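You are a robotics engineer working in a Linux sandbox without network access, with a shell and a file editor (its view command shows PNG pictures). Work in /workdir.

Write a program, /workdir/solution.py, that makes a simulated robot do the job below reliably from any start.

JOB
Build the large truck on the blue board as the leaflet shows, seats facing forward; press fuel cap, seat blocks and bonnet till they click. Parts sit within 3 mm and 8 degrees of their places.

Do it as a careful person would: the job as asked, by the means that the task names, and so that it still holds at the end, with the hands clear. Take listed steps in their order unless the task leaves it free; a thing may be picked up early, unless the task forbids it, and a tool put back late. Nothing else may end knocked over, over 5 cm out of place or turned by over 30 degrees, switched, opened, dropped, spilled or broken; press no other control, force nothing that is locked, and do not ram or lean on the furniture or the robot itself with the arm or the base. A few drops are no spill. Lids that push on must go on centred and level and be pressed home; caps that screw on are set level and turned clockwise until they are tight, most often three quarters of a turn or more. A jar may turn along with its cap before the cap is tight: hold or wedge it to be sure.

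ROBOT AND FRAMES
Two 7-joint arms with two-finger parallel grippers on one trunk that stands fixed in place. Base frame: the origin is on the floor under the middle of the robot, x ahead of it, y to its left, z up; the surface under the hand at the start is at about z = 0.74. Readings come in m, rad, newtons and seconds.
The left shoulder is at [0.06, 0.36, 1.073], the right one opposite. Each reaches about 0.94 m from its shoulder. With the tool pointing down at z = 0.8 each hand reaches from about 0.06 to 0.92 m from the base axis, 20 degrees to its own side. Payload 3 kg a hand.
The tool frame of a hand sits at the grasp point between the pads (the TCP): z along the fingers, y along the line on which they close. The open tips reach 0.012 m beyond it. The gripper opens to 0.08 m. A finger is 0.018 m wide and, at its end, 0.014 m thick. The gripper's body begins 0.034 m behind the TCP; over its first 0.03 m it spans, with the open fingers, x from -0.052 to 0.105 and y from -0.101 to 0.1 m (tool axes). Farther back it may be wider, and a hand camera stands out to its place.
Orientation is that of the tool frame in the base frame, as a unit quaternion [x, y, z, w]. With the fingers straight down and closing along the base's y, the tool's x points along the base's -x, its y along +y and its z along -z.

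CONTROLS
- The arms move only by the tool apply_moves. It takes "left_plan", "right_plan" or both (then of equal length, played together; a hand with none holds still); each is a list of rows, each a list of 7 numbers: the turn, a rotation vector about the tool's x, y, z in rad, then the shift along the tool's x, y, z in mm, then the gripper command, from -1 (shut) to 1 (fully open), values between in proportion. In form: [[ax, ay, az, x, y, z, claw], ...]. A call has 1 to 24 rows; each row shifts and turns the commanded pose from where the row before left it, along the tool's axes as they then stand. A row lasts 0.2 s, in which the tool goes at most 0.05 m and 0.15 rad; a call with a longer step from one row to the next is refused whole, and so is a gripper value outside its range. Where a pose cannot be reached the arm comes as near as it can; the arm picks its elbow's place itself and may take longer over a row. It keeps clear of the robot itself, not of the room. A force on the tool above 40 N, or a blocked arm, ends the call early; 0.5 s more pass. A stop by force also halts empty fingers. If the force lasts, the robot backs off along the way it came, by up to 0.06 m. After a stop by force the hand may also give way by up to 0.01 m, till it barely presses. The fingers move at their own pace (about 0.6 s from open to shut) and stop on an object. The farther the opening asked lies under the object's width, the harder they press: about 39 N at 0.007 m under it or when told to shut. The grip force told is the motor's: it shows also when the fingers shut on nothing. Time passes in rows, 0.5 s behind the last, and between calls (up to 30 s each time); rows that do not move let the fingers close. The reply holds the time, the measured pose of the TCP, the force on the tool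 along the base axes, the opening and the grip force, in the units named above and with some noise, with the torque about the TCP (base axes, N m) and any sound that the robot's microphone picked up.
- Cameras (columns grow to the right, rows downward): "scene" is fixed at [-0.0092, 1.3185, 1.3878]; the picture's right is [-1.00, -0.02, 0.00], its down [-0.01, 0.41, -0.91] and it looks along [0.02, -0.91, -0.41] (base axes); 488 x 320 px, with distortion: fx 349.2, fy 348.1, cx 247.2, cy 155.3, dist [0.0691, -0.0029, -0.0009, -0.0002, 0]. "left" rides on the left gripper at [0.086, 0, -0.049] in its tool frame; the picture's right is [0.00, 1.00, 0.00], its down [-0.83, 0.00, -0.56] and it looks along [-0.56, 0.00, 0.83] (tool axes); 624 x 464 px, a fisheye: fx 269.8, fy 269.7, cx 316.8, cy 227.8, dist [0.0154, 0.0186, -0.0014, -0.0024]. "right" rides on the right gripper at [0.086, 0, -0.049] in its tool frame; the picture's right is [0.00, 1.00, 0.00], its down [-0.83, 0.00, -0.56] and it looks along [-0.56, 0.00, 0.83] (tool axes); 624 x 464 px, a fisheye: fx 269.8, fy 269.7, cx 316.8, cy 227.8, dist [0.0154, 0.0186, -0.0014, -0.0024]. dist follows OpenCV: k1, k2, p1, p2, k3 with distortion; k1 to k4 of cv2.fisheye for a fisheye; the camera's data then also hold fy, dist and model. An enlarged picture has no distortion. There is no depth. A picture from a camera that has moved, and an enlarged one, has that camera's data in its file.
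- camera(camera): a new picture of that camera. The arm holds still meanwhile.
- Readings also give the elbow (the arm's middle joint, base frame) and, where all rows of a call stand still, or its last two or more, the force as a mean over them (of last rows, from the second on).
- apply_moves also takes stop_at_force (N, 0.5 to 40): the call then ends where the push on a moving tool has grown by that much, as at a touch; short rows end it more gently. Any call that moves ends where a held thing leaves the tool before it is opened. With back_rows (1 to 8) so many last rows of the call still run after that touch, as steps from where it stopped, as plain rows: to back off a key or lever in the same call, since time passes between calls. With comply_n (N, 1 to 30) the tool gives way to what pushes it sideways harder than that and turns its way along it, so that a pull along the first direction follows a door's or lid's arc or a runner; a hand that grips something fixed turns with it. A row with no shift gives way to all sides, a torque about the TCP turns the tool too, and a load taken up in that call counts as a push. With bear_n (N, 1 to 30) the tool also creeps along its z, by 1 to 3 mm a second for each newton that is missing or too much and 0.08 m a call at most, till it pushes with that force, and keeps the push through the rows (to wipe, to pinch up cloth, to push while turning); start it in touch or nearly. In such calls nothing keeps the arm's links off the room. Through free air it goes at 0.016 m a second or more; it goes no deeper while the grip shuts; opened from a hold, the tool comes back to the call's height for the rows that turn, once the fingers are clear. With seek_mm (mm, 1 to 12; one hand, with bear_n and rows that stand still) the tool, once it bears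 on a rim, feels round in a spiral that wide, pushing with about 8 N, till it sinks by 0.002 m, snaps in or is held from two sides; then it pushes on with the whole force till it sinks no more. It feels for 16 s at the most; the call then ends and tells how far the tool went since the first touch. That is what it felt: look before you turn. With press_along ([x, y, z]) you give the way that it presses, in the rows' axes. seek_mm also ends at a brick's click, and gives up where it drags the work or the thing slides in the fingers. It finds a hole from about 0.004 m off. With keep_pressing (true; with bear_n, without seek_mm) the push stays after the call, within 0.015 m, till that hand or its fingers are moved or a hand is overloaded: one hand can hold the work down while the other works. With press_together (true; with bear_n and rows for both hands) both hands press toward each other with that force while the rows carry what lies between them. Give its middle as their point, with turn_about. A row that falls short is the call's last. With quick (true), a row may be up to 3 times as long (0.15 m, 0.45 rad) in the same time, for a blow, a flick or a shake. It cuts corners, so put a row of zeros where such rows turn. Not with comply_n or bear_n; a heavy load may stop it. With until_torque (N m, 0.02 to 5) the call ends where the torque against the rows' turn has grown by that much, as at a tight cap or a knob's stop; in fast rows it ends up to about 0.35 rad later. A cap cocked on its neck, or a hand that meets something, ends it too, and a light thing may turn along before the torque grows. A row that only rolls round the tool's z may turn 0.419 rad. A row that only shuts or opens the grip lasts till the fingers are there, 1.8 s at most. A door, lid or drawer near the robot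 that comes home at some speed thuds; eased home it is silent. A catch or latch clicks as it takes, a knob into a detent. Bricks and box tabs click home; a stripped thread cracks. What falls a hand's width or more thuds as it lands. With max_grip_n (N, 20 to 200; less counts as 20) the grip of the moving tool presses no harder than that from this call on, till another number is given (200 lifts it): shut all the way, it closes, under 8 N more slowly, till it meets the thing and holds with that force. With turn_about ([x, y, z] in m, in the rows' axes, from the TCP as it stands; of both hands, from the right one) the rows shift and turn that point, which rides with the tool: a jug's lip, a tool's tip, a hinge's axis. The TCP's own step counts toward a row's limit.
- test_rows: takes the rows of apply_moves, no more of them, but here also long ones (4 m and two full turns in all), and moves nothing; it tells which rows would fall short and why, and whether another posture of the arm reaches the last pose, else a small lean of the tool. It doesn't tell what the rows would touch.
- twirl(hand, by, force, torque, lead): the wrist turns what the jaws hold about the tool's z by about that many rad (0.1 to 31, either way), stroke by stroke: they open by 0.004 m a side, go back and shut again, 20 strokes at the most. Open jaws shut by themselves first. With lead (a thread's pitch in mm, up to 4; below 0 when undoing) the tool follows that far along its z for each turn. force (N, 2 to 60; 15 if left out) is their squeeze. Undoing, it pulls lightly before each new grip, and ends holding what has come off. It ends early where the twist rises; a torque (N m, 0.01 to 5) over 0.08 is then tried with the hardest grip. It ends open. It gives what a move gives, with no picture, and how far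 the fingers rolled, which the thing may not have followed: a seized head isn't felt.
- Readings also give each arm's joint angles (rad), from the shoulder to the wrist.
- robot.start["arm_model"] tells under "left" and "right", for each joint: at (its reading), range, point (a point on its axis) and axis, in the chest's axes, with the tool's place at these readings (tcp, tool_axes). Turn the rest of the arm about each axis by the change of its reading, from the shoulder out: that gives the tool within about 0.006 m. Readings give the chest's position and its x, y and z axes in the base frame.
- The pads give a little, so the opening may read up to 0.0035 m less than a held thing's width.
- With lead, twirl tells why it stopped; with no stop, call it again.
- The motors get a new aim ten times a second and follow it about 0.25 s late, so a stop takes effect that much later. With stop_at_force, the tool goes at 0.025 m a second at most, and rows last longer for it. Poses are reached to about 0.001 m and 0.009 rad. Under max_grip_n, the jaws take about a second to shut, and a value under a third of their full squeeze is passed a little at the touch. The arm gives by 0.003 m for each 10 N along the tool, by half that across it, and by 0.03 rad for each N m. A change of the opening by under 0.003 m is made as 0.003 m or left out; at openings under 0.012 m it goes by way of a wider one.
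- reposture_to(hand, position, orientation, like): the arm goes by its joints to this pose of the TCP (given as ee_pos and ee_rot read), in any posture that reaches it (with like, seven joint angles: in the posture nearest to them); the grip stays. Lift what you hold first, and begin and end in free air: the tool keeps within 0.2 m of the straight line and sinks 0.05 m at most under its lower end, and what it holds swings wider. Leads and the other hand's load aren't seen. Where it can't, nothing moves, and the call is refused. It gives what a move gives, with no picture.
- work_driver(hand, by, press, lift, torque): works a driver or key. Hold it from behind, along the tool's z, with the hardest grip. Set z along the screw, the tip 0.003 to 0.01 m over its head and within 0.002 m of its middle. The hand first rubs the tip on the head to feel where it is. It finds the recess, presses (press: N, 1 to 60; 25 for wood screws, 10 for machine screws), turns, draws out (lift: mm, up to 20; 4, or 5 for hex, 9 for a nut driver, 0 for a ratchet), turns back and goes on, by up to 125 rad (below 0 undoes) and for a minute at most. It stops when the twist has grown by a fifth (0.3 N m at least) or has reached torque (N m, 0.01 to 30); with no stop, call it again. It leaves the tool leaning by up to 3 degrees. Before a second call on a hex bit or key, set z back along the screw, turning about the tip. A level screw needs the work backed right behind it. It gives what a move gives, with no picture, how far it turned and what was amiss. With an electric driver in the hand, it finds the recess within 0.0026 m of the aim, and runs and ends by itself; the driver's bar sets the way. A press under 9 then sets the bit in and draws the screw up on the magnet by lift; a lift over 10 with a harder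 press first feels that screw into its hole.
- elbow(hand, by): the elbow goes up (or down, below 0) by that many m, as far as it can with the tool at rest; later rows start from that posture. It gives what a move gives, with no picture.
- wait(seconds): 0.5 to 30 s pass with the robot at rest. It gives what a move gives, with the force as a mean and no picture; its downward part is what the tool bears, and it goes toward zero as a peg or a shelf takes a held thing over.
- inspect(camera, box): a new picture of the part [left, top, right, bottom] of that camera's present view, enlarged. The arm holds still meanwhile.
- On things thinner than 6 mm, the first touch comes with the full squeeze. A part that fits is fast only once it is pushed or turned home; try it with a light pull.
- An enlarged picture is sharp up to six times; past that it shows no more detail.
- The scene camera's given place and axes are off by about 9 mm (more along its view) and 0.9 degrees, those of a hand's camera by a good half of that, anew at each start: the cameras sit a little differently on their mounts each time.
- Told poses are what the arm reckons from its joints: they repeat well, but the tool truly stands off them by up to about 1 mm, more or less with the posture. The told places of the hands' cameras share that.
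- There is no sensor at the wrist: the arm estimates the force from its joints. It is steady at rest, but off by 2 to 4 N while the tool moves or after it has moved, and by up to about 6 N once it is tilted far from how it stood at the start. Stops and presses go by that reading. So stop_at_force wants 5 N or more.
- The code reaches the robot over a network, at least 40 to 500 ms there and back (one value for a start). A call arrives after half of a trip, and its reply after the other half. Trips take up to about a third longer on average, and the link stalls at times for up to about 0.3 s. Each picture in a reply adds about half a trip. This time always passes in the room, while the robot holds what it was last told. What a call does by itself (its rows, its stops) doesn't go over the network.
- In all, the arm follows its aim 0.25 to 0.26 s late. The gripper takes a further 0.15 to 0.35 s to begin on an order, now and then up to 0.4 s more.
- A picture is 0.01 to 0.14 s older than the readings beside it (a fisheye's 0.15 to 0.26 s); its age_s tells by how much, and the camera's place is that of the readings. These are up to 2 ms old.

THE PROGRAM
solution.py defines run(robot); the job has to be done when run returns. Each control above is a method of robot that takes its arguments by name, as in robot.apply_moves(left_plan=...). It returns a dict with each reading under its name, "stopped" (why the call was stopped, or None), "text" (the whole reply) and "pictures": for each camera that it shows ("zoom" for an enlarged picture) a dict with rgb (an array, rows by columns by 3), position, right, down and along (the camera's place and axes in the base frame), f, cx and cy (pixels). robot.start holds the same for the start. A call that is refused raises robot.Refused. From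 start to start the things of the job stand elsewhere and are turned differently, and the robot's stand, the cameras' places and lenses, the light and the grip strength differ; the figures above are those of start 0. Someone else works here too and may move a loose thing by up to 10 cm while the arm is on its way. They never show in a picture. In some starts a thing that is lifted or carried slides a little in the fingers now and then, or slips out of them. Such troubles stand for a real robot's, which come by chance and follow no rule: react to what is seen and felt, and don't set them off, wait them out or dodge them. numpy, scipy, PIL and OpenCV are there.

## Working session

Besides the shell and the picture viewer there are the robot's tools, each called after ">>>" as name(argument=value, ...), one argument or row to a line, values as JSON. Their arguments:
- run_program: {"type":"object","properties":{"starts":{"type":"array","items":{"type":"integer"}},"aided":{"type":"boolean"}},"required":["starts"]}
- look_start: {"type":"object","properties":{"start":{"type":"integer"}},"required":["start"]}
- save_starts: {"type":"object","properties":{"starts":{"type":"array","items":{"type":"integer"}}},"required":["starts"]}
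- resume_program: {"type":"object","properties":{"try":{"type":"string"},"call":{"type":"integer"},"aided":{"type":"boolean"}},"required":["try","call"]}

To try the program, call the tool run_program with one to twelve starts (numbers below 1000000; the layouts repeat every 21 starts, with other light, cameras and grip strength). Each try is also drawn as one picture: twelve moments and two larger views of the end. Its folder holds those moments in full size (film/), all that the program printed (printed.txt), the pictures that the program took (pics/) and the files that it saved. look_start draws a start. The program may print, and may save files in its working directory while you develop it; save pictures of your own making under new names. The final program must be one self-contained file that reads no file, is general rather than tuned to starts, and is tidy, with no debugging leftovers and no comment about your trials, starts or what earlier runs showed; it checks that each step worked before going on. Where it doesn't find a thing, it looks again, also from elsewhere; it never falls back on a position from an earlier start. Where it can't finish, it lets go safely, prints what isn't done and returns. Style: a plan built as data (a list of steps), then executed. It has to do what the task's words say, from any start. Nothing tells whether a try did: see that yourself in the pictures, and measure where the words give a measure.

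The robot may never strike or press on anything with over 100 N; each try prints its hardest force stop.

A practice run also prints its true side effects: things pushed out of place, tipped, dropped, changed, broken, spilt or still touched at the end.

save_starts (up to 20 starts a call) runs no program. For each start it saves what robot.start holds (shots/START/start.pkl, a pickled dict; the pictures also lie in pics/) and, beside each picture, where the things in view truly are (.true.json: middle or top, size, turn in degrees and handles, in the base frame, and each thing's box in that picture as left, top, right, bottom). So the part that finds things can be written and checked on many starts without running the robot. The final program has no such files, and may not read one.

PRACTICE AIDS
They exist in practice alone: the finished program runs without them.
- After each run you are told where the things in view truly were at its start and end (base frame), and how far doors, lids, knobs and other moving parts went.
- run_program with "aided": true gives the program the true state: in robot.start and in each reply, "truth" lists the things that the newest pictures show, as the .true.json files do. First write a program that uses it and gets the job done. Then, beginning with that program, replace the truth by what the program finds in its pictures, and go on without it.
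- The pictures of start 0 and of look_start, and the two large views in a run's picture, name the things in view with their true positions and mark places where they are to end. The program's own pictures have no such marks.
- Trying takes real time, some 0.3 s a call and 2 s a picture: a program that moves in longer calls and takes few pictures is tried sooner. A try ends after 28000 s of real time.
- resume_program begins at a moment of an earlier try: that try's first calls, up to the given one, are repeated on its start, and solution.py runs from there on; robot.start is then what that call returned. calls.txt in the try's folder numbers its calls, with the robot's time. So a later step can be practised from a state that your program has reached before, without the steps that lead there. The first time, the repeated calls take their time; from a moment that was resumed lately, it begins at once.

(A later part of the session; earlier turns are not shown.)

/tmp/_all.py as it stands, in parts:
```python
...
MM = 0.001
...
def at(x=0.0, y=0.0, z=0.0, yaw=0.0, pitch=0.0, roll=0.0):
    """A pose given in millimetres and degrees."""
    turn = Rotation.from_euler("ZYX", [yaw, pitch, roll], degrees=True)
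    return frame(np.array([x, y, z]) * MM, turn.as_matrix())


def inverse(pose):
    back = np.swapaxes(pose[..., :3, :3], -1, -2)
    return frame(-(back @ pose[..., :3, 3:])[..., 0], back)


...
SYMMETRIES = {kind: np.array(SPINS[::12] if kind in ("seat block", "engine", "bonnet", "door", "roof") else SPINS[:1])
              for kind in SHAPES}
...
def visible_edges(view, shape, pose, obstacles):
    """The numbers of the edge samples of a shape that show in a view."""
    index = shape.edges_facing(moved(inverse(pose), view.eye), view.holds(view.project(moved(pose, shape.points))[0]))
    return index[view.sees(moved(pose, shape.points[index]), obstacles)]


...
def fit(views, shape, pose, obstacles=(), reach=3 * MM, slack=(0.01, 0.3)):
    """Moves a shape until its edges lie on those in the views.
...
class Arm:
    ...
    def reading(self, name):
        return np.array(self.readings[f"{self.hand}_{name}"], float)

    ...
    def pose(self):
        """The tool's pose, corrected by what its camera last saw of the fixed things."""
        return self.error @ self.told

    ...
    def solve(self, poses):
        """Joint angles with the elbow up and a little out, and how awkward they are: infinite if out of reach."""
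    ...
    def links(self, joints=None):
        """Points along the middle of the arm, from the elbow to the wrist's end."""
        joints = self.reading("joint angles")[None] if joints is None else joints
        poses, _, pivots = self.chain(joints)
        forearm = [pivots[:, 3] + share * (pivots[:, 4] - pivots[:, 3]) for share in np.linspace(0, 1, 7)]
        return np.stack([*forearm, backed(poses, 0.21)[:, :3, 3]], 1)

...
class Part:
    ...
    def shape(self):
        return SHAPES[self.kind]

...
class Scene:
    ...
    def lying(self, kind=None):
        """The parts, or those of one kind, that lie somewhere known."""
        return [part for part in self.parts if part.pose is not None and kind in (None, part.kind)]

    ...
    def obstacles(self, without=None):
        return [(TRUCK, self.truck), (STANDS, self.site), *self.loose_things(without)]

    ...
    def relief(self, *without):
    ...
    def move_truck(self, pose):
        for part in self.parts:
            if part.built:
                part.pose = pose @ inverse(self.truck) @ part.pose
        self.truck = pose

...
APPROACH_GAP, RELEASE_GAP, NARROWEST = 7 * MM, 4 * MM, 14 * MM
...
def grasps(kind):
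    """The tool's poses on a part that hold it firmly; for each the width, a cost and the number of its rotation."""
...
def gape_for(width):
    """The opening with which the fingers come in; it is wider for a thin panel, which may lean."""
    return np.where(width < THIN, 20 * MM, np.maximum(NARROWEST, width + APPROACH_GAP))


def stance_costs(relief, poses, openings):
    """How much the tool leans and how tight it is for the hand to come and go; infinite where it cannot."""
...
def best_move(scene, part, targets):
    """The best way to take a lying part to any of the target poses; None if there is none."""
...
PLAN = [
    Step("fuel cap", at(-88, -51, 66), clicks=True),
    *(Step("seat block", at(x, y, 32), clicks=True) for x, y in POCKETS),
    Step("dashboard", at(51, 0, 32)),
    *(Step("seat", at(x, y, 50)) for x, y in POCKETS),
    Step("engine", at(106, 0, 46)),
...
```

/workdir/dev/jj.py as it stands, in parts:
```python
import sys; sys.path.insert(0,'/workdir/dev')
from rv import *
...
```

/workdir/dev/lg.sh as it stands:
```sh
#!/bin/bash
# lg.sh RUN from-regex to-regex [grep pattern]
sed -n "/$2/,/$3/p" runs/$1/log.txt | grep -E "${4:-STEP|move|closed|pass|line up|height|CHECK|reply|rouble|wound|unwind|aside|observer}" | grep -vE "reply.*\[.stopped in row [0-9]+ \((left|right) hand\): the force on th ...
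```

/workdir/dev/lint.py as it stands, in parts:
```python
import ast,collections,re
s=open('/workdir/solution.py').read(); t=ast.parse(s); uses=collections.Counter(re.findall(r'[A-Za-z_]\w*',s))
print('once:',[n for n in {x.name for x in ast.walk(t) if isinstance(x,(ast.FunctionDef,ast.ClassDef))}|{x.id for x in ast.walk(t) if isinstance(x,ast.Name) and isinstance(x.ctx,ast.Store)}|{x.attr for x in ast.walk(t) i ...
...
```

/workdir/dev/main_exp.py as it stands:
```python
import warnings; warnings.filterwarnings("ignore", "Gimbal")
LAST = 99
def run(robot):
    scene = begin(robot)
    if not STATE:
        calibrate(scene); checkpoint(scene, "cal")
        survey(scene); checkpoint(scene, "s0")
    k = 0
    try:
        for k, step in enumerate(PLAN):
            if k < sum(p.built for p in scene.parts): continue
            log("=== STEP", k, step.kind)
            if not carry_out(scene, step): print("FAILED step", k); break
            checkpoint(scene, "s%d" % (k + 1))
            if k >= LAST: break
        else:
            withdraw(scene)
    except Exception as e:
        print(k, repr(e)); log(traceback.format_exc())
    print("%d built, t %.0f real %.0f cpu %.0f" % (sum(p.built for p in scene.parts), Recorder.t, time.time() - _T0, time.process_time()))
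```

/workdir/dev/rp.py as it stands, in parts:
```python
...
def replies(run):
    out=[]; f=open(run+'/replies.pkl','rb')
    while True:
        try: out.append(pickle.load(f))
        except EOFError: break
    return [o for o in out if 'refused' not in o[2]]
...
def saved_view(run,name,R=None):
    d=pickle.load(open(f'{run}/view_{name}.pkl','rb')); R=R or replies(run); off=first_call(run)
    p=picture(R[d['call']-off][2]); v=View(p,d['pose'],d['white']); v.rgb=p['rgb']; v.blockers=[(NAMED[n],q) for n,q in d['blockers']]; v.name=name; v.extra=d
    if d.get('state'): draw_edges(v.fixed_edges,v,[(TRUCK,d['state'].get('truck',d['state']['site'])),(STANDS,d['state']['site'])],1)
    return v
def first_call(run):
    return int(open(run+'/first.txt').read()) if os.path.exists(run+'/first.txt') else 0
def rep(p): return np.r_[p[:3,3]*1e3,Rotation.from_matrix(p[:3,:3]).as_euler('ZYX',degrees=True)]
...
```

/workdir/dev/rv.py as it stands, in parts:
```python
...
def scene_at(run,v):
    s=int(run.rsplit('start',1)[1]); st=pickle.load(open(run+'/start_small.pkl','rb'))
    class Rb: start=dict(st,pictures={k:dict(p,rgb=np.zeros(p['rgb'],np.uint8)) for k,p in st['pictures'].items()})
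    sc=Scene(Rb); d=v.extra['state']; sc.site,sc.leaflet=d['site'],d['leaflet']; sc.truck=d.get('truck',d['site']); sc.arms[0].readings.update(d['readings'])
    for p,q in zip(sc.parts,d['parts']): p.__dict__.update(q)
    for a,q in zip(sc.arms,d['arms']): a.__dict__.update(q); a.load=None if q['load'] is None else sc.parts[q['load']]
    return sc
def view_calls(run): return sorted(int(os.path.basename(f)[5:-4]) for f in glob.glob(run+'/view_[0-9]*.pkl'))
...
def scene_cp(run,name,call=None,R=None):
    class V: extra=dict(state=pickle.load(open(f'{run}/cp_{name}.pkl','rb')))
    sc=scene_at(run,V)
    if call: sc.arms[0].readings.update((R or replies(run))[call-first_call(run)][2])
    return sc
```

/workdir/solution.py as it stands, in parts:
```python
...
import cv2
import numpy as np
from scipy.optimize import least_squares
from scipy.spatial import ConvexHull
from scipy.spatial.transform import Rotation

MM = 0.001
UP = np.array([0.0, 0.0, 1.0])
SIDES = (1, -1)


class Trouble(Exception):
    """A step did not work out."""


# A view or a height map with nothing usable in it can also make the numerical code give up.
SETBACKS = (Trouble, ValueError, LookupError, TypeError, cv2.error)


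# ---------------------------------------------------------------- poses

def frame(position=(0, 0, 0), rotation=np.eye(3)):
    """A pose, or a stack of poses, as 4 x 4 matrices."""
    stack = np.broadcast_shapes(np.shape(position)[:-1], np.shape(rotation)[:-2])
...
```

View /tmp/a.png

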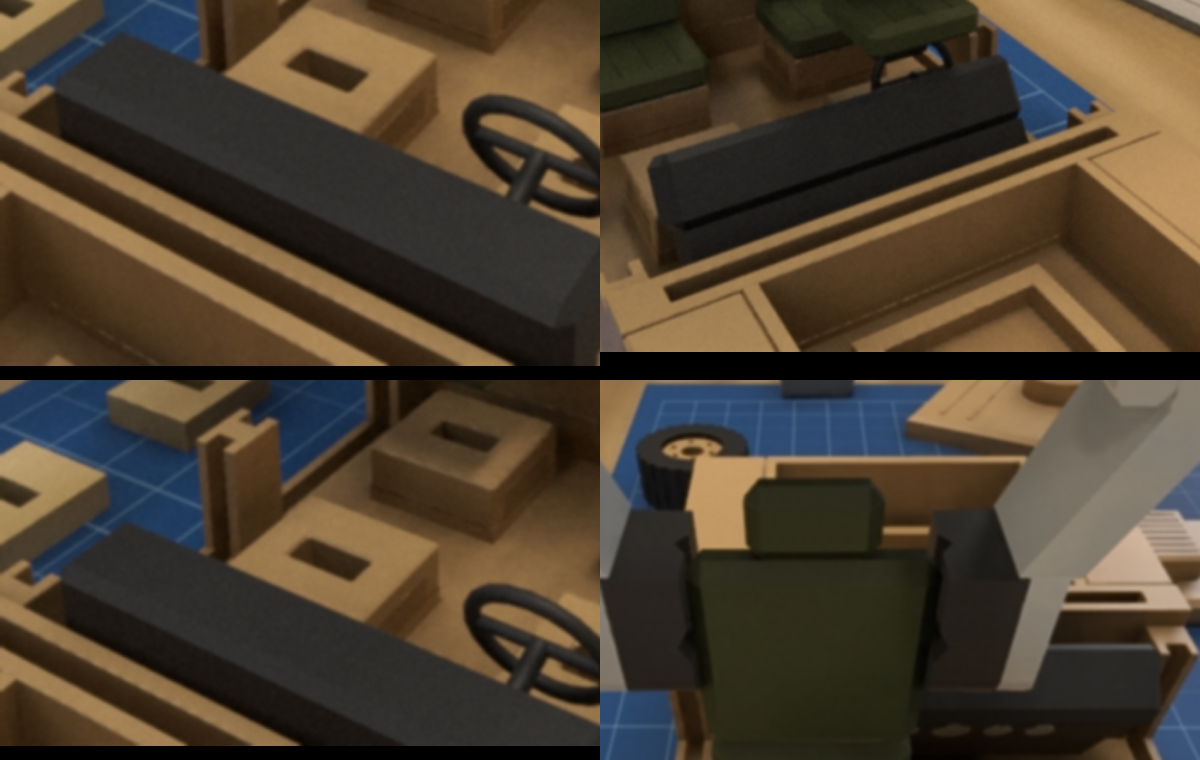

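```bash
cd /workdir; cat > dev/mk_replay.py <<'EOF'
import sys; sys.path.insert(0,'/workdir/dev')
from rp import *
run,a,b=sys.argv[1],int(sys.argv[2]),int(sys.argv[3]); R=replies(run); off=first_call(run)
words=tuple(sys.argv[4].split(',')); chunk=int(sys.argv[5]) if len(sys.argv)>5 else 24
calls=[(i,R[i-off][0],R[i-off][1]) for i in range(a+1,b+1) if R[i-off][0]!='inspect']
open('/workdir/solution.py','w').write('''
import numpy as np
CALLS=%r
WORDS=%r
CHUNK=%r
LAST=[None]
def show(robot,tag):
    r=robot.camera(camera="scene")
    now=[(t["name"][-9:],np.round(np.array(t["centre"])*1e3).astype(int).tolist(),t.get("tilt")) for t in r.get("truth",[]) if any(w in t.get("name","") for w in WORDS)]
    if now!=LAST[0]: print(tag,now)
    LAST[0]=now
def run(robot):
    show(robot,"start")
    for i,name,kw in CALLS:
        key=[k for k in kw if k.endswith("_plan")]
        if key and len(kw[key[0]])>CHUNK:
            rows=kw[key[0]]
            for k in range(0,len(rows),CHUNK):
                r=robot.apply_moves(**dict(kw,**{key[0]:rows[k:k+CHUNK]})); show(robot,(i,k))
        else:
            r=getattr(robot,name)(**kw); show(robot,i)
'''%(calls,words,chunk))
EOF
export OMP_NUM_THREADS=1; python3 dev/rp.py runs/028_start12 356 362 -j | cut -c1-230; python3 dev/mk_replay.py runs/028_start12 351 380 dashboard,chassis,cap
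```

```text
356 apply_m l t913.2 n1 p[ 419.8  700.6 1062.9] lean0.3 yaw29.9 F[-1.  0. -0.] o39.0 q[-1.49 -0.19  0.71  2.25  0.14  1.04 -0.35]  left joints allow a turn about the tool's z of:[3.316, -2.967]
357 apply_m r t919.1 n24 p[ 336.7 -133.8  883.8] lean26.5 yaw19.9 F[-0.  2. -0.] o32.0 q[ 0.03 -0.22  0.64  2.86  1.22  0.57 -0.77]  right joints allow a turn about the tool's z of:[2.793, -2.793]
358 apply_m r t924.2 n21 p[ 485.3 -331.2  890.4] lean59.2 yaw-105.0 F[-1.  2.  0.] o32.0 q[-0.4   0.33  0.15  2.26  0.76  1.37  1.11]  right joints allow a turn about the tool's z of:[0.873, -5.934]
359 apply_m r t925.7 n3 p[ 482.3 -330.4  891.7] lean58.4 yaw-104.9 F[0. 3. 0.] o32.0 q[-0.39  0.31  0.15  2.28  0.76  1.36  1.1 ]  right joints allow a turn about the tool's z of:[0.873, -5.934]
360 apply_m l t931.2 n22 p[ 514.1 -217.5  946. ] lean58.5 yaw-74.6 F[-2.  1. -1.] o39.0 q[-0.03  0.94  1.01  1.73  0.48  0.51 -1.1 ]  left joints allow a turn about the tool's z of:[3.316, -3.491]
361 apply_m l t932.6 n3 p[ 512.3 -217.9  946.9] lean58.4 yaw-74.9 F[-2.  1. -2.] o39.0 q[-0.03  0.94  1.01  1.74  0.48  0.5  -1.11]  left joints allow a turn about the tool's z of:[3.316, -3.491]
362 apply_m l t934.7 n6 p[ 495.2 -260.8  918. ] lean58.4 yaw-75.0 F[-1.  1.  0.] o39.0 q[ 0.1   1.02  0.97  1.65  0.46  0.46 -1.09]  left joints allow a turn about the tool's z of:[3.316, -3.491]
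```

>>> resume_program(
  try="028_start12",
  call=351,
  aided=true,
)

```text
start 12: the program ran to its end; ended at 974 s after 51 calls; force stops 0; side effects: lorry seat is still touched; picture: runs/029_start12/film.png
truly, at the start (base frame, m): black dashboard middle [0.34, 0.365, 0.767], turned -78.0 degrees; green truck seat middle [0.452, 0.178, 0.76], turned -159.0 degrees; green truck seat middle [0.474, 0.14, 0.76], turned -62.0 degrees; green truck seat middle [0.439, 0.08, 0.76], turned -20.0 degrees; green truck seat middle [0.289, -0.234, 0.755], turned -179.0 degrees; grey engine block middle [0.537, -0.507, 0.754], turned -176.0 degrees; truck windscreen middle [0.405, 0.296, 0.774], turned -90.0 degrees; cab back panel middle [0.405, 0.209, 0.774], turned -90.0 degrees; cab door panel middle [0.6, 0.27, 0.781], turned -90.0 degrees; cab door panel middle [0.6, 0.16, 0.781], turned -90.0 degrees; cab door panel middle [0.535, 0.27, 0.781], turned -90.0 degrees; cab door panel middle [0.535, 0.16, 0.781], turned -90.0 degrees; cab roof middle [0.397, -0.466, 0.756], turned -118.0 degrees; large spare tyre middle [0.598, -0.365, 0.755], turned 160.0 degrees; red fuel cap middle [0.301, 0.008, 0.747], turned -135.0 degrees; slotted seat block middle [0.415, -0.181, 0.754], turned 93.0 degrees
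truly, at the end (base frame, m): black dashboard middle [0.514, -0.12, 0.799], turned -90.0 degrees; green truck seat middle [0.486, -0.049, 0.813], turned -90.0 degrees; green truck seat middle [0.542, -0.048, 0.813], turned -90.0 degrees; green truck seat middle [0.543, -0.097, 0.837], turned -90.0 degrees; green truck seat middle [0.289, -0.234, 0.755], turned -179.0 degrees; grey engine block middle [0.537, -0.507, 0.754], turned -176.0 degrees; truck windscreen middle [0.405, 0.296, 0.774], turned -90.0 degrees; cab back panel middle [0.405, 0.209, 0.774], turned -90.0 degrees; cab door panel middle [0.6, 0.27, 0.781], turned -90.0 degrees; cab door panel middle [0.6, 0.16, 0.781], turned -90.0 degrees; cab door panel middle [0.535, 0.27, 0.781], turned -90.0 degrees; cab door panel middle [0.535, 0.16, 0.781], turned -90.0 degrees; cab roof middle [0.397, -0.466, 0.756], turned -118.0 degrees; large spare tyre middle [0.598, -0.365, 0.755], turned 160.0 degrees; red fuel cap middle [0.463, 0.001, 0.818], turned -79.0 degrees; slotted seat block middle [0.542, -0.096, 0.786], turned -90.0 degrees
start [('dashboard', [515, -130, 804], 0), (' fuel cap', [463, 2, 818], 0)]
354 [('dashboard', [514, -119, 799], 33), (' fuel cap', [463, 1, 818], 0)]
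380 [('dashboard', [514, -120, 799], 34), (' fuel cap', [463, 1, 818], 0)]
```

```bash
cd /workdir; export OMP_NUM_THREADS=1; python3 dev/build.py dev/main_exp.py >/dev/null; python3 dev/rp.py runs/028_start12 346 356 -j | cut -c1-170; cat > /tmp/k.py <<'EOF'
import sys; sys.path.insert(0,'/workdir/dev')
from rv import *
run='runs/028_start12'; R=replies(run)
sc=scene_cp(run,'s8',351,R); arm=sc.arms[1]
np.set_printoptions(precision=0,suppress=True,linewidth=170)
for c in (348,351,352,353,354,355,357):
    arm.readings.update(R[c-first_call(run)][2])
    L=arm.links()[0]
    print(c, 'elbow',arm.reading('elbow')*1e3, 'links',(L*1e3)[[0,3,6,7]].round().tolist())
    j,a=arm.solve(arm.pose[None]); print('   planned',j.round(2).tolist(),(arm.links(j)[0]*1e3)[[0,3,6,7]].round().tolist())
print(arm.pivots*1e3)
EOF
python3 /tmp/k.py; ls runs/028_start12/film runs/029_start12/film
```

```text
346 apply_m r t886.3 n1 p[ 560.  -176.   955.6] lean35.0 yaw120.3 F[1. 1. 0.] o39.0 q[-0.61  0.32  0.84  2.12  0.4   1.03 -2.13]  right joints allow a turn about the tool
347 apply_m l t892.9 n23 p[ 420.1  700.4 1062.9] lean0.3 yaw29.9 F[-1.  2. -0.] o35.8 q[-1.49 -0.19  0.71  2.25  0.14  1.04 -0.35]  left joints allow a turn about the too
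348 apply_m r t896.4 n12 p[418.1  90.8 826.6] lean15.0 yaw156.7 F[-1. -1. -0.] o39.0 q[ 0.44  0.53  0.49  2.1  -0.87  0.67 -1.15]  right joints allow a turn about the too
349 apply_m r t897.8 n3 p[418.6  90.  809.5] lean15.0 yaw157.2 F[-1.  1. -1.] o39.0 q[ 0.46  0.57  0.47  2.09 -0.9   0.65 -1.13]  right joints allow a turn about the tool
350 apply_m r t899.0 n2 p[418.1  90.9 800.6] lean15.0 yaw157.2 F[-0. -0. -0.] o39.0 q[ 0.47  0.59  0.46  2.08 -0.92  0.64 -1.11] stop_at_force=8.0 right joints allow a tu
351 inspect r
352 apply_m r t902.3 n8 p[425.4  85.9 767.2] lean15.5 yaw156.7 F[-0.  0.  1.] o39.0 q[ 0.5   0.66  0.4   2.05 -0.99  0.6  -1.05] stop_at_force=10 right joints allow a tur
353 apply_m r t904.2 n2 p[425.4  85.7 767.3] lean15.5 yaw156.7 F[-0. -0.  0.] o32.0 q[ 0.5   0.66  0.4   2.05 -0.99  0.6  -1.05] max_grip_n=20 right joints allow a turn a
354 apply_m r t909.9 n24 p[426.3  85.3 836.8] lean15.5 yaw156.7 F[ 0. -0. -1.] o32.0 q[ 0.43  0.51  0.49  2.11 -0.85  0.67 -1.17] stop_at_force=9 right joints allow a tur
355 apply_m r t911.7 n5 p[426.2  84.6 851.4] lean15.5 yaw156.7 F[ 2.  0. -2.] o32.0 q[ 0.41  0.47  0.52  2.12 -0.82  0.69 -1.2 ] stop_at_force=9 right joints allow a turn
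356 apply_m l t913.2 n1 p[ 419.8  700.6 1062.9] lean0.3 yaw29.9 F[-1.  0. -0.] o39.0 q[-1.49 -0.19  0.71  2.25  0.14  1.04 -0.35]  left joints allow a turn about the tool
348 elbow [ 245. -230. 1309.] links [[245.0, -229.0, 1308.0], [307.0, -103.0, 1172.0], [369.0, 24.0, 1035.0], [368.0, 112.0, 1029.0]]
   planned [[0.42, 0.54, 0.52, 2.1, -0.88, 0.68, -1.14]] [[248.0, -232.0, 1308.0], [308.0, -104.0, 1171.0], [369.0, 24.0, 1035.0], [367.0, 112.0, 1029.0]]
351 elbow [ 245. -230. 1309.] links [[245.0, -229.0, 1308.0], [307.0, -103.0, 1172.0], [369.0, 24.0, 1035.0], [368.0, 112.0, 1029.0]]
   planned [[0.42, 0.54, 0.52, 2.1, -0.88, 0.68, -1.14]] [[248.0, -232.0, 1308.0], [308.0, -104.0, 1171.0], [369.0, 24.0, 1035.0], [367.0, 112.0, 1029.0]]
352 elbow [ 268. -210. 1275.] links [[268.0, -210.0, 1275.0], [326.0, -95.0, 1127.0], [383.0, 19.0, 978.0], [374.0, 107.0, 969.0]]
   planned [[0.41, 0.69, 0.49, 2.05, -1.07, 0.65, -1.02]] [[280.0, -221.0, 1270.0], [333.0, -100.0, 1124.0], [385.0, 20.0, 978.0], [372.0, 107.0, 969.0]]
353 elbow [ 268. -210. 1275.] links [[268.0, -210.0, 1275.0], [326.0, -95.0, 1127.0], [383.0, 19.0, 978.0], [374.0, 107.0, 969.0]]
   planned [[0.41, 0.69, 0.49, 2.05, -1.07, 0.65, -1.02]] [[280.0, -221.0, 1270.0], [333.0, -100.0, 1124.0], [385.0, 20.0, 978.0], [372.0, 107.0, 969.0]]
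354 elbow [ 241. -235. 1314.] links [[241.0, -235.0, 1314.0], [307.0, -108.0, 1179.0], [374.0, 19.0, 1045.0], [375.0, 107.0, 1039.0]]
   planned [[0.4, 0.51, 0.52, 2.11, -0.87, 0.68, -1.16]] [[244.0, -237.0, 1313.0], [309.0, -109.0, 1179.0], [373.0, 19.0, 1045.0], [373.0, 107.0, 1038.0]]
355 elbow [ 234. -240. 1322.] links [[234.0, -240.0, 1322.0], [302.0, -111.0, 1190.0], [370.0, 18.0, 1059.0], [374.0, 106.0, 1054.0]]
   planned [[0.4, 0.47, 0.53, 2.12, -0.83, 0.69, -1.2]] [[235.0, -241.0, 1321.0], [303.0, -111.0, 1190.0], [370.0, 18.0, 1058.0], [373.0, 106.0, 1053.0]]
357 elbow [  54. -311. 1396.] links [[54.0, -311.0, 1396.0], [163.0, -252.0, 1243.0], [272.0, -193.0, 1091.0], [352.0, -226.0, 1072.0]]
   planned [[0.11, -0.21, 0.55, 2.86, 1.2, 0.55, -0.76]] [[58.0, -317.0, 1397.0], [165.0, -255.0, 1244.0], [272.0, -194.0, 1091.0], [352.0, -226.0, 1072.0]]
[[  60. -360. 1073.]
 [  60. -360. 1073.]
 [ -16. -367. 1380.]
 [  63. -352. 1399.]
 [ 443. -283. 1327.]
 [ 443. -283. 1327.]
 [ 529. -268. 1220.]]
runs/028_start12/film:
00_0s.png
01_57s.png
02_144s.png
03_234s.png
04_368s.png
05_567s.png
06_919s.png
07_1146s.png
08_1412s.png
09_1743s.png
10_2165s.png
11_2531s.png

runs/029_start12/film:
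00_0s.png
01_57s.png
02_187s.png
03_292s.png
04_567s.png
05_872s.png
06_916s.png
07_936s.png
08_948s.png
09_958s.png
10_971s.png
11_974s.png
```

```bash
cd /workdir; export OMP_NUM_THREADS=1; python3 dev/mk_replay.py runs/028_start12 351 354 dashboard,cap,panel,windscreen,seat 2; sed -i 's/if now!=LAST\[0\]: print(tag,now)/print(tag,[n for n in now if n not in (LAST[0] or [])], np.round(r["right_force"]) if "right_force" in r else "", r.get("heard") or "")/' solution.py; sed -i 's/r=robot.apply_moves(\*\*dict(kw,\*\*{key\[0\]:rows\[k:k+CHUNK\]})); show/r=robot.apply_moves(**dict(kw,**{key[0]:rows[k:k+CHUNK]})); r.get("heard") and print(r["heard"]); show/' solution.py; tail -18 solution.py | cut -c1-200
```

```text
WORDS=('dashboard', 'cap', 'panel', 'windscreen', 'seat')
CHUNK=2
LAST=[None]
def show(robot,tag):
    r=robot.camera(camera="scene")
    now=[(t["name"][-9:],np.round(np.array(t["centre"])*1e3).astype(int).tolist(),t.get("tilt")) for t in r.get("truth",[]) if any(w in t.get("name","") for w in WORDS)]
    print(tag,[n for n in now if n not in (LAST[0] or [])], np.round(r["right_force"]) if "right_force" in r else "", r.get("heard") or "")
    LAST[0]=now
def run(robot):
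    show(robot,"start")
    for i,name,kw in CALLS:
        key=[k for k in kw if k.endswith("_plan")]
        if key and len(kw[key[0]])>CHUNK:
            rows=kw[key[0]]
            for k in range(0,len(rows),CHUNK):
                r=robot.apply_moves(**dict(kw,**{key[0]:rows[k:k+CHUNK]})); r.get("heard") and print(r["heard"]); show(robot,(i,k))
        else:
            r=getattr(robot,name)(**kw); show(robot,i)
```

>>> resume_program(
  try="028_start12",
  call=351,
  aided=true,
)

```text
start 12: the program ran to its end; ended at 931 s after 35 calls; force stops 0; side effects: lorry seat is still touched; picture: runs/030_start12/film.png
truly, at the start (base frame, m): black dashboard middle [0.34, 0.365, 0.767], turned -78.0 degrees; green truck seat middle [0.452, 0.178, 0.76], turned -159.0 degrees; green truck seat middle [0.474, 0.14, 0.76], turned -62.0 degrees; green truck seat middle [0.439, 0.08, 0.76], turned -20.0 degrees; green truck seat middle [0.289, -0.234, 0.755], turned -179.0 degrees; grey engine block middle [0.537, -0.507, 0.754], turned -176.0 degrees; truck windscreen middle [0.405, 0.296, 0.774], turned -90.0 degrees; cab back panel middle [0.405, 0.209, 0.774], turned -90.0 degrees; cab door panel middle [0.6, 0.27, 0.781], turned -90.0 degrees; cab door panel middle [0.6, 0.16, 0.781], turned -90.0 degrees; cab door panel middle [0.535, 0.27, 0.781], turned -90.0 degrees; cab door panel middle [0.535, 0.16, 0.781], turned -90.0 degrees; cab roof middle [0.397, -0.466, 0.756], turned -118.0 degrees; large spare tyre middle [0.598, -0.365, 0.755], turned 160.0 degrees; red fuel cap middle [0.301, 0.008, 0.747], turned -135.0 degrees; slotted seat block middle [0.415, -0.181, 0.754], turned 93.0 degrees
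truly, at the end (base frame, m): black dashboard middle [0.514, -0.12, 0.799], turned -89.0 degrees; green truck seat middle [0.486, -0.049, 0.813], turned -89.0 degrees; green truck seat middle [0.542, -0.049, 0.813], turned -90.0 degrees; green truck seat middle [0.439, 0.08, 0.83], turned -40.0 degrees; green truck seat middle [0.289, -0.234, 0.755], turned -179.0 degrees; grey engine block middle [0.537, -0.507, 0.754], turned -176.0 degrees; truck windscreen middle [0.405, 0.296, 0.774], turned -90.0 degrees; cab back panel middle [0.405, 0.209, 0.774], turned -90.0 degrees; cab door panel middle [0.6, 0.27, 0.781], turned -90.0 degrees; cab door panel middle [0.6, 0.16, 0.781], turned -90.0 degrees; cab door panel middle [0.535, 0.27, 0.781], turned -90.0 degrees; cab door panel middle [0.535, 0.16, 0.781], turned -90.0 degrees; cab roof middle [0.397, -0.466, 0.756], turned -118.0 degrees; large spare tyre middle [0.598, -0.365, 0.755], turned 160.0 degrees; red fuel cap middle [0.462, 0.001, 0.818], turned -79.0 degrees; slotted seat block middle [0.542, -0.097, 0.786], turned -89.0 degrees
start [('dashboard', [515, -130, 804], 0), ('ruck seat', [439, 80, 760], 90), ('ruck seat', [289, -234, 755], 90), ('indscreen', [405, 296, 774], 4), ('ack panel', [405, 209, 774], 3), ('oor panel', [600, 270, 781], 0), ('oor panel', [600, 160, 781], 0), ('oor panel', [535, 270, 781], 0), ('oor panel', [535, 160, 781], 0), (' fuel cap', [463, 2, 818], 0)]  
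(352, 0) []  
(352, 2) []  
(352, 4) []  
(352, 6) []  
353 []  
(354, 0) [('ruck seat', [439, 80, 766], 90)]  
(354, 2) [('ruck seat', [439, 79, 772], 90)]  
(354, 4) [('ruck seat', [438, 79, 777], 90)]  
(354, 6) [('dashboard', [515, -131, 805], 1), ('ruck seat', [439, 79, 782], 90), (' fuel cap', [464, 0, 823], 1)]  
(354, 8) [('dashboard', [515, -133, 806], 3), ('ruck seat', [439, 80, 788], 91), (' fuel cap', [464, -1, 827], 3)]  
(354, 10) [('dashboard', [515, -134, 808], 4), ('ruck seat', [439, 80, 795], 91), (' fuel cap', [464, -3, 832], 4)]  
(354, 12) [('dashboard', [515, -135, 809], 5), ('ruck seat', [439, 80, 800], 91), (' fuel cap', [464, -5, 836], 5)]  
(354, 14) [('dashboard', [514, -120, 799], 33), ('ruck seat', [439, 80, 808], 91), (' fuel cap', [462, 1, 818], 0), ('eat block', [486, -97, 786], 0)]  
(354, 16) [('ruck seat', [439, 80, 813], 91)]  
(354, 18) [('ruck seat', [439, 80, 818], 91)]  
(354, 20) [('ruck seat', [439, 80, 824], 91)]  
(354, 22) [('ruck seat', [439, 80, 830], 91)]
```

```bash
cd /workdir; grep -a "sits badly\|did not stay" runs/02[2-8]*/log.txt | cut -c1-120; W=170 dev/lg.sh 028_start13 "STEP 10 " "STEP 11" "STEP|move|closed|aside|put down|refit|OTHER|rouble|push|joint|CHECK"
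```

```text
runs/023_start3/log.txt:[265 588s] Trouble the dashboard sits badly 
runs/028_start12/log.txt:[1065 2531s] Trouble the seat sits badly 
[380] === STEP 10 engine
[382] refit engine 0.3 [-0.3 -0.3 -0.4 -15.4 0.4 0.92]
[386] refit engine 0.4 [0.4 0.4 0.0 31.7 -7.8 -0.6 ]
[386] joint 0.4 [0.3 -0.0 0.1 3.2 -4.6 -2.69] [199.9 33.0 -0.4 -75.9 0.0 0.23]
[386] aside engine right 44.0 0.0 [-0 -1 19 -90 -15 -180.]
[390] refit engine 0.4 [-0.0 0.5 0.2 22.6 5.9 -0.87]
[390] joint 0.4 [-0.0 0.1 -0.0 6.5 1.5 -0.36] [199.8 33.0 -0.4 -75.9 0.0 -0.15]
[392] closed 43.4 44.0 [0 0 0.0 0 -0.8 -0 ] 16.1
[393] put down engine [279.9 29.9 0.0 -75.9 -0.1 -0.15]
[403] refit engine 0.4 [0.4 0.1 0.3 -9.7 -10.0 -5.41]
[405] refit engine 0.3 [-1.1 0.2 -1.3 1.3 27.0 7.82]
[405] joint 0.4 [-0.0 0.1 -0.0 1.0 3.7 4.72] [279.8 30.5 -0.3 -75.9 0.1 0.42]
[405] aside engine right 34.0 0.0 [0 0 17 0 0 180.]
[408] refit engine 0.4 [0.3 0.3 -0.4 12.1 -0.3 2.9 ]
[408] joint 0.4 [-0.0 0.0 -0.0 1.4 0.4 -0.3 ] [279.8 30.5 -0.3 -75.9 0.1 0.33]
[410] closed 33.4 34.0 [-0.6 0 -0.4 0 2.8 -0 ] 15.9
[411] put down engine [389.9 99.9 0.2 104.1 0.1 0.57]
[421] refit engine 0.5 [-0.3 1.4 0.1 -16.1 -7.5 1.67]
[423] refit engine 0.4 [0.8 0.1 -0.2 8.6 -16.7 -6.58]
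[423] joint 0.4 [0.5 -0.2 0.3 -0.9 -4.8 -2.71] [388.8 100.4 -0.2 103.9 -0.0 -0.52]
[423] aside engine right 34.0 0.0 [0 0 17 -180 0 -180.]
[426] refit engine 0.4 [0.1 0.2 -0.0 9.7 3.0 3.07]
[426] joint 0.4 [0.0 0.0 0.0 1.0 1.0 0.18] [388.8 100.4 -0.1 103.9 0.0 -0.45]
[428] closed 33.4 34.0 [0.0 -0 -0.4 0 1 0 ] 16.3
[429] put down engine [299.9 99.9 0.1 -76.1 0.0 -0.46]
[439] refit engine 0.4 [-0.5 1.1 -0.4 -11.9 1.1 1.34]
[441] refit engine 0.3 [1.2 0.3 -0.2 6.8 -20.2 -7.13]
[441] joint 0.4 [0.6 -0.2 0.3 -2.2 -5.7 -3.84] [299.2 100.2 -0.4 -76.3 0.0 0.51]
[441] aside engine right 34.0 0.0 [0 0 17 0 0 180.]
[444] refit engine 0.4 [0.3 0.3 -0.2 11.4 0.6 1.74]
[444] joint 0.4 [0.0 0.0 0 2.4 0.4 -0.78] [299.1 100.3 -0.4 -76.3 0.0 0.37]
[446] closed 33.4 34.0 [0.1 -0 0.2 -0 -2.8 -0 ] 16.0
[447] put down engine [329.9 99.9 0.1 103.6 0.0 0.36]
[455] Trouble there is no way to bring the engine to its place 
[457] refit engine 0.4 [-1.4 0.8 0.2 -17.3 -0.8 4.26]
[459] refit engine 0.3 [0.9 0.4 -0.3 7.3 -21.3 -9.12]
[459] joint 0.4 [0.4 -0.0 0.2 -0.1 -5.7 -5.18] [328.3 99.1 -0.4 103.5 -0.0 -0.45]
[459] move 5.4 [('right', 33, ([0., 0., 26., -180., 0., -180.]))]
[462] refit engine 0.4 [0.4 0.3 -0.3 14.8 1.1 5.23]
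[462] joint 0.4 [0.0 0.0 0.0 1.3 1.2 1 ] [328.2 99.1 -0.3 103.5 0.0 -0.36]
[464] closed 31.0 32.6 [-0.4 0 -0.2 0 7.0 -0 ] 16.3
[484] CHECK engine 0.4 0.4 625 [0.2 -0.0 -0.1 -2.4 -2.2 3.76]
[484] === STEP 11 bonnet
```

```bash
cd /workdir; for r in 10 11 13; do echo "## $r"; grep -a "CHECK" runs/028_start$r/log.txt | awk '{printf "%s:%s/%s ", $4, $(NF>14?5:5), $6} END{print ""}' | cut -c1-600; done; W=170 dev/lg.sh 028_start10 "STEP 12 " "STEP 13" "STEP|move|closed|aside|put down|identify|rouble|push|CHECK"; W=170 dev/lg.sh 028_start11 "STEP 6 " "STEP 10" "STEP|move|aside|put down|identify|Trouble the|push"
```

```text
## 10
dashboard:0.52/0.53 seat:0.43/0.43 seat:0.38/0.38 seat:0.49/0.49 seat:0.51/0.51 engine:0.55/0.55 back:panel/0.51 windscreen:0.54/0.55 door:0.53/0.55 door:0.58/0.59 door:0.66/0.68 door:0.6/0.62 roof:0.44/0.44 spare:tyre/0.36 
## 11
dashboard:0.55/0.55 seat:0.47/0.47 seat:0.43/0.44 seat:0.43/0.43 seat:0.49/0.49 engine:0.54/0.54 back:panel/0.51 windscreen:0.5/0.5 door:0.41/0.44 door:0.57/0.57 door:0.62/0.63 door:0.62/0.63 roof:0.47/0.47 spare:tyre/0.38 
## 13
dashboard:0.48/0.48 seat:0.42/0.42 seat:0.37/0.37 seat:0.38/0.38 seat:0.41/0.41 engine:0.48/0.48 back:panel/0.52 windscreen:0.51/0.51 door:0.47/0.47 door:0.49/0.5 door:0.48/0.51 door:0.44/0.55 door:0.62/0.63 roof:0.37/0.37 spare:tyre/0.28 
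[483] === STEP 12 back panel
[485] move 0.8 [('left', 4, ([-0., 0., 54., 90., 0., 180.]))]
[490] closed 3.5 4.0 [0.1 -0 0.0 -0 -3.8 -0 ] 18.4
[494] Trouble the left hand was stopped: : the held thing left the tool; the commanded pose is now the measured one 
[502] identify back panel True 0.6 [-233.7 -86.6 16.3 -93.4 84.8 -90.96]
[506] move 6.8 [('right', 58, ([-8., -16., 29., -75., 0., -90.])), ('left', 4, ([-0., 7., 56., 90., 30., 180.]))]
[513] closed 57.4 58.0 [-0.4 0 0.0 0 4.4 -0 ] 17.0
[522] closed 4.0 4.0 [-0.1 -0 0.6 -0 3.2 -0 ] 17.7
[547] CHECK back panel 0.5 0.5 423 [-0.1 -0.1 -0.1 11.1 -0.9 -2.51]
[547] === STEP 13 windscreen
[315] === STEP 6 seat
[320] move 5.3 [('right', 32, ([-8., 0., 35., 0., 15., 180.]))]
[346] === STEP 7 seat
[350] move 3.9 [('right', 32, ([7., 0., 3., -0., 60., 180.])), ('left', 32, ([-11., 0., 31., -180., 15., -180.]))]
[393] === STEP 8 seat
[397] move 6.0 [('left', 9, ([14., -12., 4., 60., 0., -90.])), ('right', 7, ([-12., 6., 40., 90., 15., 180.]))]
[440] === STEP 9 seat
[445] move 4.9 [('right', 32, ([10., 0., 3., 0., -60., -0.])), ('left', 7, ([-12., 0., 36., -90., -0., -180.]))]
[456] Trouble the seat slipped out of the fingers 
[464] identify seat True 0.4 [18.1 -126.3 19.3 154.7 -70.4 90.06]
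[469] move 6.0 [('right', 32, ([10., 0., 3., 0., -60., -0.])), ('left', 7, ([-12., 0., 36., -90., -0., -180.]))]
[513] === STEP 10 engine
```

```bash
cd /workdir; export OMP_NUM_THREADS=1 OPENBLAS_NUM_THREADS=1; python3 dev/build.py dev/main_exp.py >/dev/null; cat > dev/t_target.py <<'EOF'
import sys; sys.path.insert(0,'/workdir/dev')
from rv import *
run='runs/028_start13'; R=replies(run); rng=np.random.default_rng(0)
for k in [int(a) for a in sys.argv[1:]] or range(20):
    sc=scene_cp(run,'s%d'%k); step=PLAN[k]; poses,widths,costs,rot=grasps(step.kind); out=[]; cnt=[]
    for n in range(12):
        sc.move_truck(sc.site@at(*rng.uniform(-3,3,2),0,yaw=rng.uniform(-2,2)))
        rel=sc.relief(*[p for p in sc.parts if not p.built])
        c=costs+stance_costs(rel,sc.truck@step.place@poses,widths+RELEASE_GAP)
        out.append(c.min()); cnt.append(np.isfinite(c).sum())
    print(k,step.kind,np.round(out,1).tolist(),min(cnt),max(cnt))
EOF
python3 dev/t_target.py
```

```text
0 fuel cap [2.5, 2.5, 2.5, 2.5, 2.5, 2.5, 2.5, 2.5, 2.5, 2.5, 2.5, 2.5] 1511 1517
1 seat block [1.2, 1.2, 1.2, 1.2, 1.2, 1.2, 1.2, 1.2, 1.2, 1.2, 1.2, 1.2] 94 98
2 seat block [1.2, 1.2, 1.2, 1.2, 1.2, 1.2, 1.2, 1.2, 1.2, 1.2, 1.2, 1.2] 90 91
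3 seat block [2.2, 2.2, 2.2, 2.2, 2.2, 2.2, 1.9, 2.2, 2.2, 1.9, 2.2, 1.9] 127 191
4 seat block [2.2, 2.2, 2.2, 2.2, 1.9, 2.2, 1.9, 2.2, 2.2, 2.2, 1.9, 2.2] 115 171
5 dashboard [3.1, 3.1, 3.1, 3.1, 3.1, 3.1, 3.1, 3.1, 3.1, 3.1, 3.1, 3.1] 83 85
6 seat [1.2, 1.2, 1.2, 1.2, 1.2, 1.2, 1.2, 1.2, 1.2, 1.2, 1.2, 1.2] 702 708
7 seat [1.2, 1.2, 1.2, 1.2, 1.2, 1.2, 1.2, 1.2, 1.2, 1.2, 1.2, 1.2] 716 720
8 seat [1.0, 1.0, 1.0, 1.0, 1.0, 1.0, 1.0, 1.0, 1.0, 1.0, 1.0, 1.0] 719 726
9 seat [1.0, 1.0, 1.0, 1.0, 1.0, 1.0, 1.0, 1.0, 1.0, 1.0, 1.0, 1.0] 750 755
10 engine [5.4, 5.4, 5.4, 5.4, 5.4, 5.4, 5.4, 4.5, 5.4, 5.4, 5.4, 5.4] 18 18
11 bonnet [1.1, 1.1, 1.1, 1.1, 1.1, 1.1, 1.1, 1.1, 1.1, 1.1, 1.1, 1.1] 509 509
12 back panel [0.7, 0.7, 0.7, 0.7, 0.7, 0.7, 0.7, 0.7, 0.7, 0.7, 0.7, 0.7] 869 878
13 windscreen [0.5, 0.5, 0.5, 0.5, 0.5, 0.5, 0.5, 0.5, 0.5, 0.5, 0.5, 0.5] 1333 1341
14 door [0.3, 0.3, 0.3, 0.3, 0.3, 0.3, 0.3, 0.3, 0.3, 0.3, 0.3, 0.3] 661 677
15 door [0.6, 0.6, 0.6, 0.6, 0.6, 0.6, 0.6, 0.6, 0.6, 0.6, 0.6, 0.6] 775 787
16 door [0.3, 0.3, 0.3, 0.3, 0.3, 0.3, 0.3, 0.3, 0.3, 0.3, 0.3, 0.3] 659 673
17 door [0.3, 0.3, 0.3, 0.3, 0.3, 0.3, 0.3, 0.3, 0.3, 0.3, 0.3, 0.3] 804 818
18 roof [1.8, 1.8, 1.8, 1.8, 1.8, 1.8, 1.8, 1.8, 1.8, 1.8, 1.8, 1.8] 1278 1278
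19 spare tyre [6.0, 6.0, 6.0, 6.0, 6.0, 6.0, 6.0, 6.0, 6.0, 5.5, 6.0, 6.0] 12 14
```

```bash
cd /workdir; export OMP_NUM_THREADS=1 OPENBLAS_NUM_THREADS=1; cat > /tmp/k.py <<'EOF'
import sys; sys.path.insert(0,'/workdir/dev')
from rv import *
run='runs/028_start13'; R=replies(run)
for c in (386,405,423,441,459):
    v=saved_view(run,c,R); sc=scene_at(run,v); part=sc.lying('engine')[0]; step=PLAN[10]
    T=sc.truck@step.place@SYMMETRIES['engine']; poses,widths,costs,rot=grasps('engine'); rel=sc.relief(part)
    pick=costs+stance_costs(rel,part.pose@poses,gape_for(widths))
    tg=[stance_costs(rel,t@poses,widths+RELEASE_GAP) for t in T]
    m=best_move(sc,part,T)
    print(c,part.failures,rep(inverse(sc.site)@sc.truck),np.isfinite(pick).sum(),[np.isfinite(t).sum() for t in tg],[np.isfinite(t+pick).sum() for t in tg],m and m.cost)
    if c==459:
        for k in np.flatnonzero(np.isfinite(tg[0])): print('  ',rep(poses[k]).round(),round(widths[k]*1e3,1),costs[k].round(1),tg[0][k].round(1),pick[k].round(1))
EOF
python3 /tmp/k.py
```

```text
386 0 [-0.47  1.45  0.    0.16  0.    0.  ] 140 [np.int64(18), np.int64(18)] [np.int64(0), np.int64(0)] None
405 0 [-0.06  0.99  0.    0.09  0.    0.  ] 590 [np.int64(18), np.int64(18)] [np.int64(18), np.int64(18)] 5.492818660157376
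423 0 [-3.57 -1.57  0.    0.11  0.    0.  ] 656 [np.int64(18), np.int64(18)] [np.int64(18), np.int64(18)] 5.489349409262432
441 0 [-1.17  0.28  0.    0.14  0.    0.  ] 589 [np.int64(18), np.int64(18)] [np.int64(18), np.int64(18)] 5.488811326127429
459 1 [-1.04  0.27  0.    0.12  0.    0.  ] 600 [np.int64(18), np.int64(18)] [np.int64(18), np.int64(18)] 5.489071324598695
   [ 16.   0.  26.   0.   0. 180.] 32.6 5.0 2.0 5.0
   [  16.    0.   26. -180.    0. -180.] 32.6 5.0 2.0 5.0
   [ 12.   0.  26.   0.   0. 180.] 32.6 4.0 2.0 4.0
   [  12.    0.   26. -180.    0. -180.] 32.6 4.0 2.0 4.0
   [  8.   0.  26.   0.   0. 180.] 32.6 3.7 2.0 3.7
   [   8.    0.   26. -180.    0. -180.] 32.6 3.7 2.0 3.7
   [  4.   0.  26.   0.   0. 180.] 32.6 3.5 2.0 3.5
   [   4.    0.   26. -180.    0. -180.] 32.6 3.5 2.0 3.5
   [  0.   0.  26.   0.   0. 180.] 32.6 3.4 2.0 3.4
   [   0.    0.   26. -180.    0. -180.] 32.6 3.4 2.0 3.4
   [ -4.   0.  26.   0.   0. 180.] 32.6 3.5 2.0 3.5
   [  -4.    0.   26. -180.    0. -180.] 32.6 3.5 2.0 3.5
   [ -8.   0.  26.   0.   0. 180.] 32.6 3.7 2.0 3.7
   [  -8.    0.   26. -180.    0. -180.] 32.6 3.7 2.0 3.7
   [-12.   0.  26.   0.   0. 180.] 32.6 4.0 2.0 4.0
   [ -12.    0.   26. -180.    0. -180.] 32.6 4.0 2.0 4.0
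   [-16.   0.  26.   0.   0. 180.] 32.6 5.0 2.0 5.0
   [ -16.    0.   26. -180.    0. -180.] 32.6 5.0 2.0 5.0
```

```bash
cd /workdir; export OMP_NUM_THREADS=1 OPENBLAS_NUM_THREADS=1; cat > dev/t_review.py <<'EOF'
import sys; sys.path.insert(0,'/workdir/dev')
from rv import *
import collections
for name in sys.argv[1:]:
    run='runs/'+name; R=replies(run); res=collections.defaultdict(list)
    for c in view_calls(run):
        v=saved_view(run,c,R); sc=scene_at(run,v)
        for i,p in enumerate(sc.parts):
            if p.built and p.kind not in ('fuel cap','seat block','bonnet'):
                obs=sc.obstacles(p); n=len(visible_edges(v,p.shape,p.pose,obs))/len(p.shape.points)
                if n>0.2:
                    r=fit([v],p.shape,p.pose,obs,1.5*MM,(MM,0.02)); res[p.kind].append((round(r.score,2),c,round(n,2)))
    print(name)
    for k,l in res.items():
        s=np.array([x[0] for x in l]); print('  ',k,len(l),np.percentile(s,[5,25,50]).round(2),sorted(l)[:5])
    if name.endswith('12'): print([ (c,s) for s,c,n in res['dashboard']][:50])
EOF
(python3 dev/t_review.py 028_start12 028_start10 > /tmp/o1 2>&1 &  python3 dev/t_review.py 028_start11 028_start13 > /tmp/o2 2>&1; wait); cat /tmp/o1 /tmp/o2
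```

```text
028_start12
   dashboard 125 [0.02 0.04 0.05] [(0.01, 541, 0.38), (0.01, 545, 0.38), (0.01, 614, 0.38), (0.01, 622, 0.38), (0.01, 865, 0.38)]
   seat 302 [0.21 0.34 0.43] [(0.19, 518, 0.28), (0.19, 588, 0.24), (0.19, 612, 0.23), (0.2, 506, 0.28), (0.2, 561, 0.27)]
[(279, 0.26), (282, 0.26), (288, 0.25), (330, 0.45), (333, 0.42), (339, 0.4), (383, 0.15), (386, 0.16), (390, 0.16), (394, 0.09), (399, 0.15), (402, 0.16), (406, 0.15), (410, 0.17), (419, 0.1), (422, 0.14), (426, 0.14), (430, 0.14), (438, 0.14), (441, 0.14), (445, 0.14), (449, 0.14), (499, 0.04), (502, 0.04), (506, 0.04), (510, 0.03), (515, 0.04), (518, 0.04), (522, 0.04), (526, 0.04), (534, 0.02), (535, 0.03), (537, 0.04), (538, 0.05), (541, 0.01), (542, 0.03), (545, 0.01), (546, 0.04), (554, 0.03), (557, 0.04), (561, 0.04), (565, 0.03), (577, 0.02), (580, 0.02), (584, 0.04), (588, 0.04), (593, 0.04), (596, 0.04), (600, 0.04), (604, 0.04)]
028_start10
   dashboard 47 [0.22 0.3  0.43] [(0.17, 341, 0.38), (0.18, 320, 0.2), (0.22, 290, 0.29), (0.23, 602, 0.22), (0.24, 473, 0.38)]
   seat 172 [0.29 0.38 0.42] [(0.22, 545, 0.43), (0.24, 536, 0.43), (0.24, 539, 0.43), (0.25, 545, 0.39), (0.27, 536, 0.39)]
   back panel 26 [0.45 0.5  0.58] [(0.44, 572, 0.26), (0.45, 617, 0.32), (0.46, 620, 0.32), (0.46, 676, 0.37), (0.48, 623, 0.32)]
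   windscreen 26 [0.46 0.5  0.54] [(0.45, 682, 0.31), (0.46, 683, 0.34), (0.47, 679, 0.32), (0.48, 688, 0.3), (0.49, 676, 0.32)]
   door 16 [0.42 0.55 0.58] [(0.42, 617, 0.47), (0.42, 620, 0.47), (0.47, 623, 0.35), (0.51, 630, 0.24), (0.57, 688, 0.39)]
   roof 1 [0.53 0.53 0.53] [(0.53, 744, 0.24)]
028_start11
   dashboard 48 [0.26 0.36 0.39] [(0.24, 344, 0.33), (0.24, 416, 0.23), (0.25, 484, 0.21), (0.27, 590, 0.39), (0.32, 703, 0.39)]
   seat 174 [0.31 0.37 0.4 ] [(0.23, 458, 0.43), (0.24, 458, 0.33), (0.24, 705, 0.26), (0.25, 678, 0.35), (0.26, 672, 0.3)]
   back panel 26 [0.43 0.49 0.56] [(0.42, 769, 0.32), (0.43, 684, 0.24), (0.43, 772, 0.32), (0.47, 674, 0.35), (0.48, 646, 0.23)]
   windscreen 34 [0.35 0.46 0.52] [(0.31, 678, 0.24), (0.34, 675, 0.32), (0.35, 709, 0.32), (0.37, 672, 0.34), (0.38, 713, 0.3)]
   door 24 [0.37 0.46 0.54] [(0.37, 775, 0.39), (0.37, 782, 0.39), (0.38, 769, 0.44), (0.39, 772, 0.44), (0.44, 769, 0.31)]
   roof 1 [0.46 0.46 0.46] [(0.46, 837, 0.23)]
028_start13
   dashboard 45 [0.22 0.32 0.37] [(0.2, 278, 0.26), (0.22, 256, 0.29), (0.22, 275, 0.29), (0.22, 284, 0.32), (0.26, 595, 0.21)]
   seat 182 [0.3  0.36 0.39] [(0.23, 588, 0.38), (0.27, 616, 0.36), (0.29, 613, 0.36), (0.29, 626, 0.38), (0.3, 335, 0.23)]
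   back panel 26 [0.4  0.44 0.51] [(0.39, 581, 0.45), (0.4, 584, 0.42), (0.41, 616, 0.31), (0.42, 619, 0.31), (0.43, 613, 0.32)]
   windscreen 27 [0.37 0.46 0.52] [(0.24, 694, 0.28), (0.36, 588, 0.24), (0.39, 620, 0.34), (0.43, 582, 0.34), (0.44, 688, 0.3)]
   door 21 [0.42 0.5  0.53] [(0.4, 616, 0.47), (0.42, 613, 0.47), (0.45, 619, 0.33), (0.46, 626, 0.24), (0.49, 675, 0.42)]
   roof 1 [0.48 0.48 0.48] [(0.48, 747, 0.23)]
```

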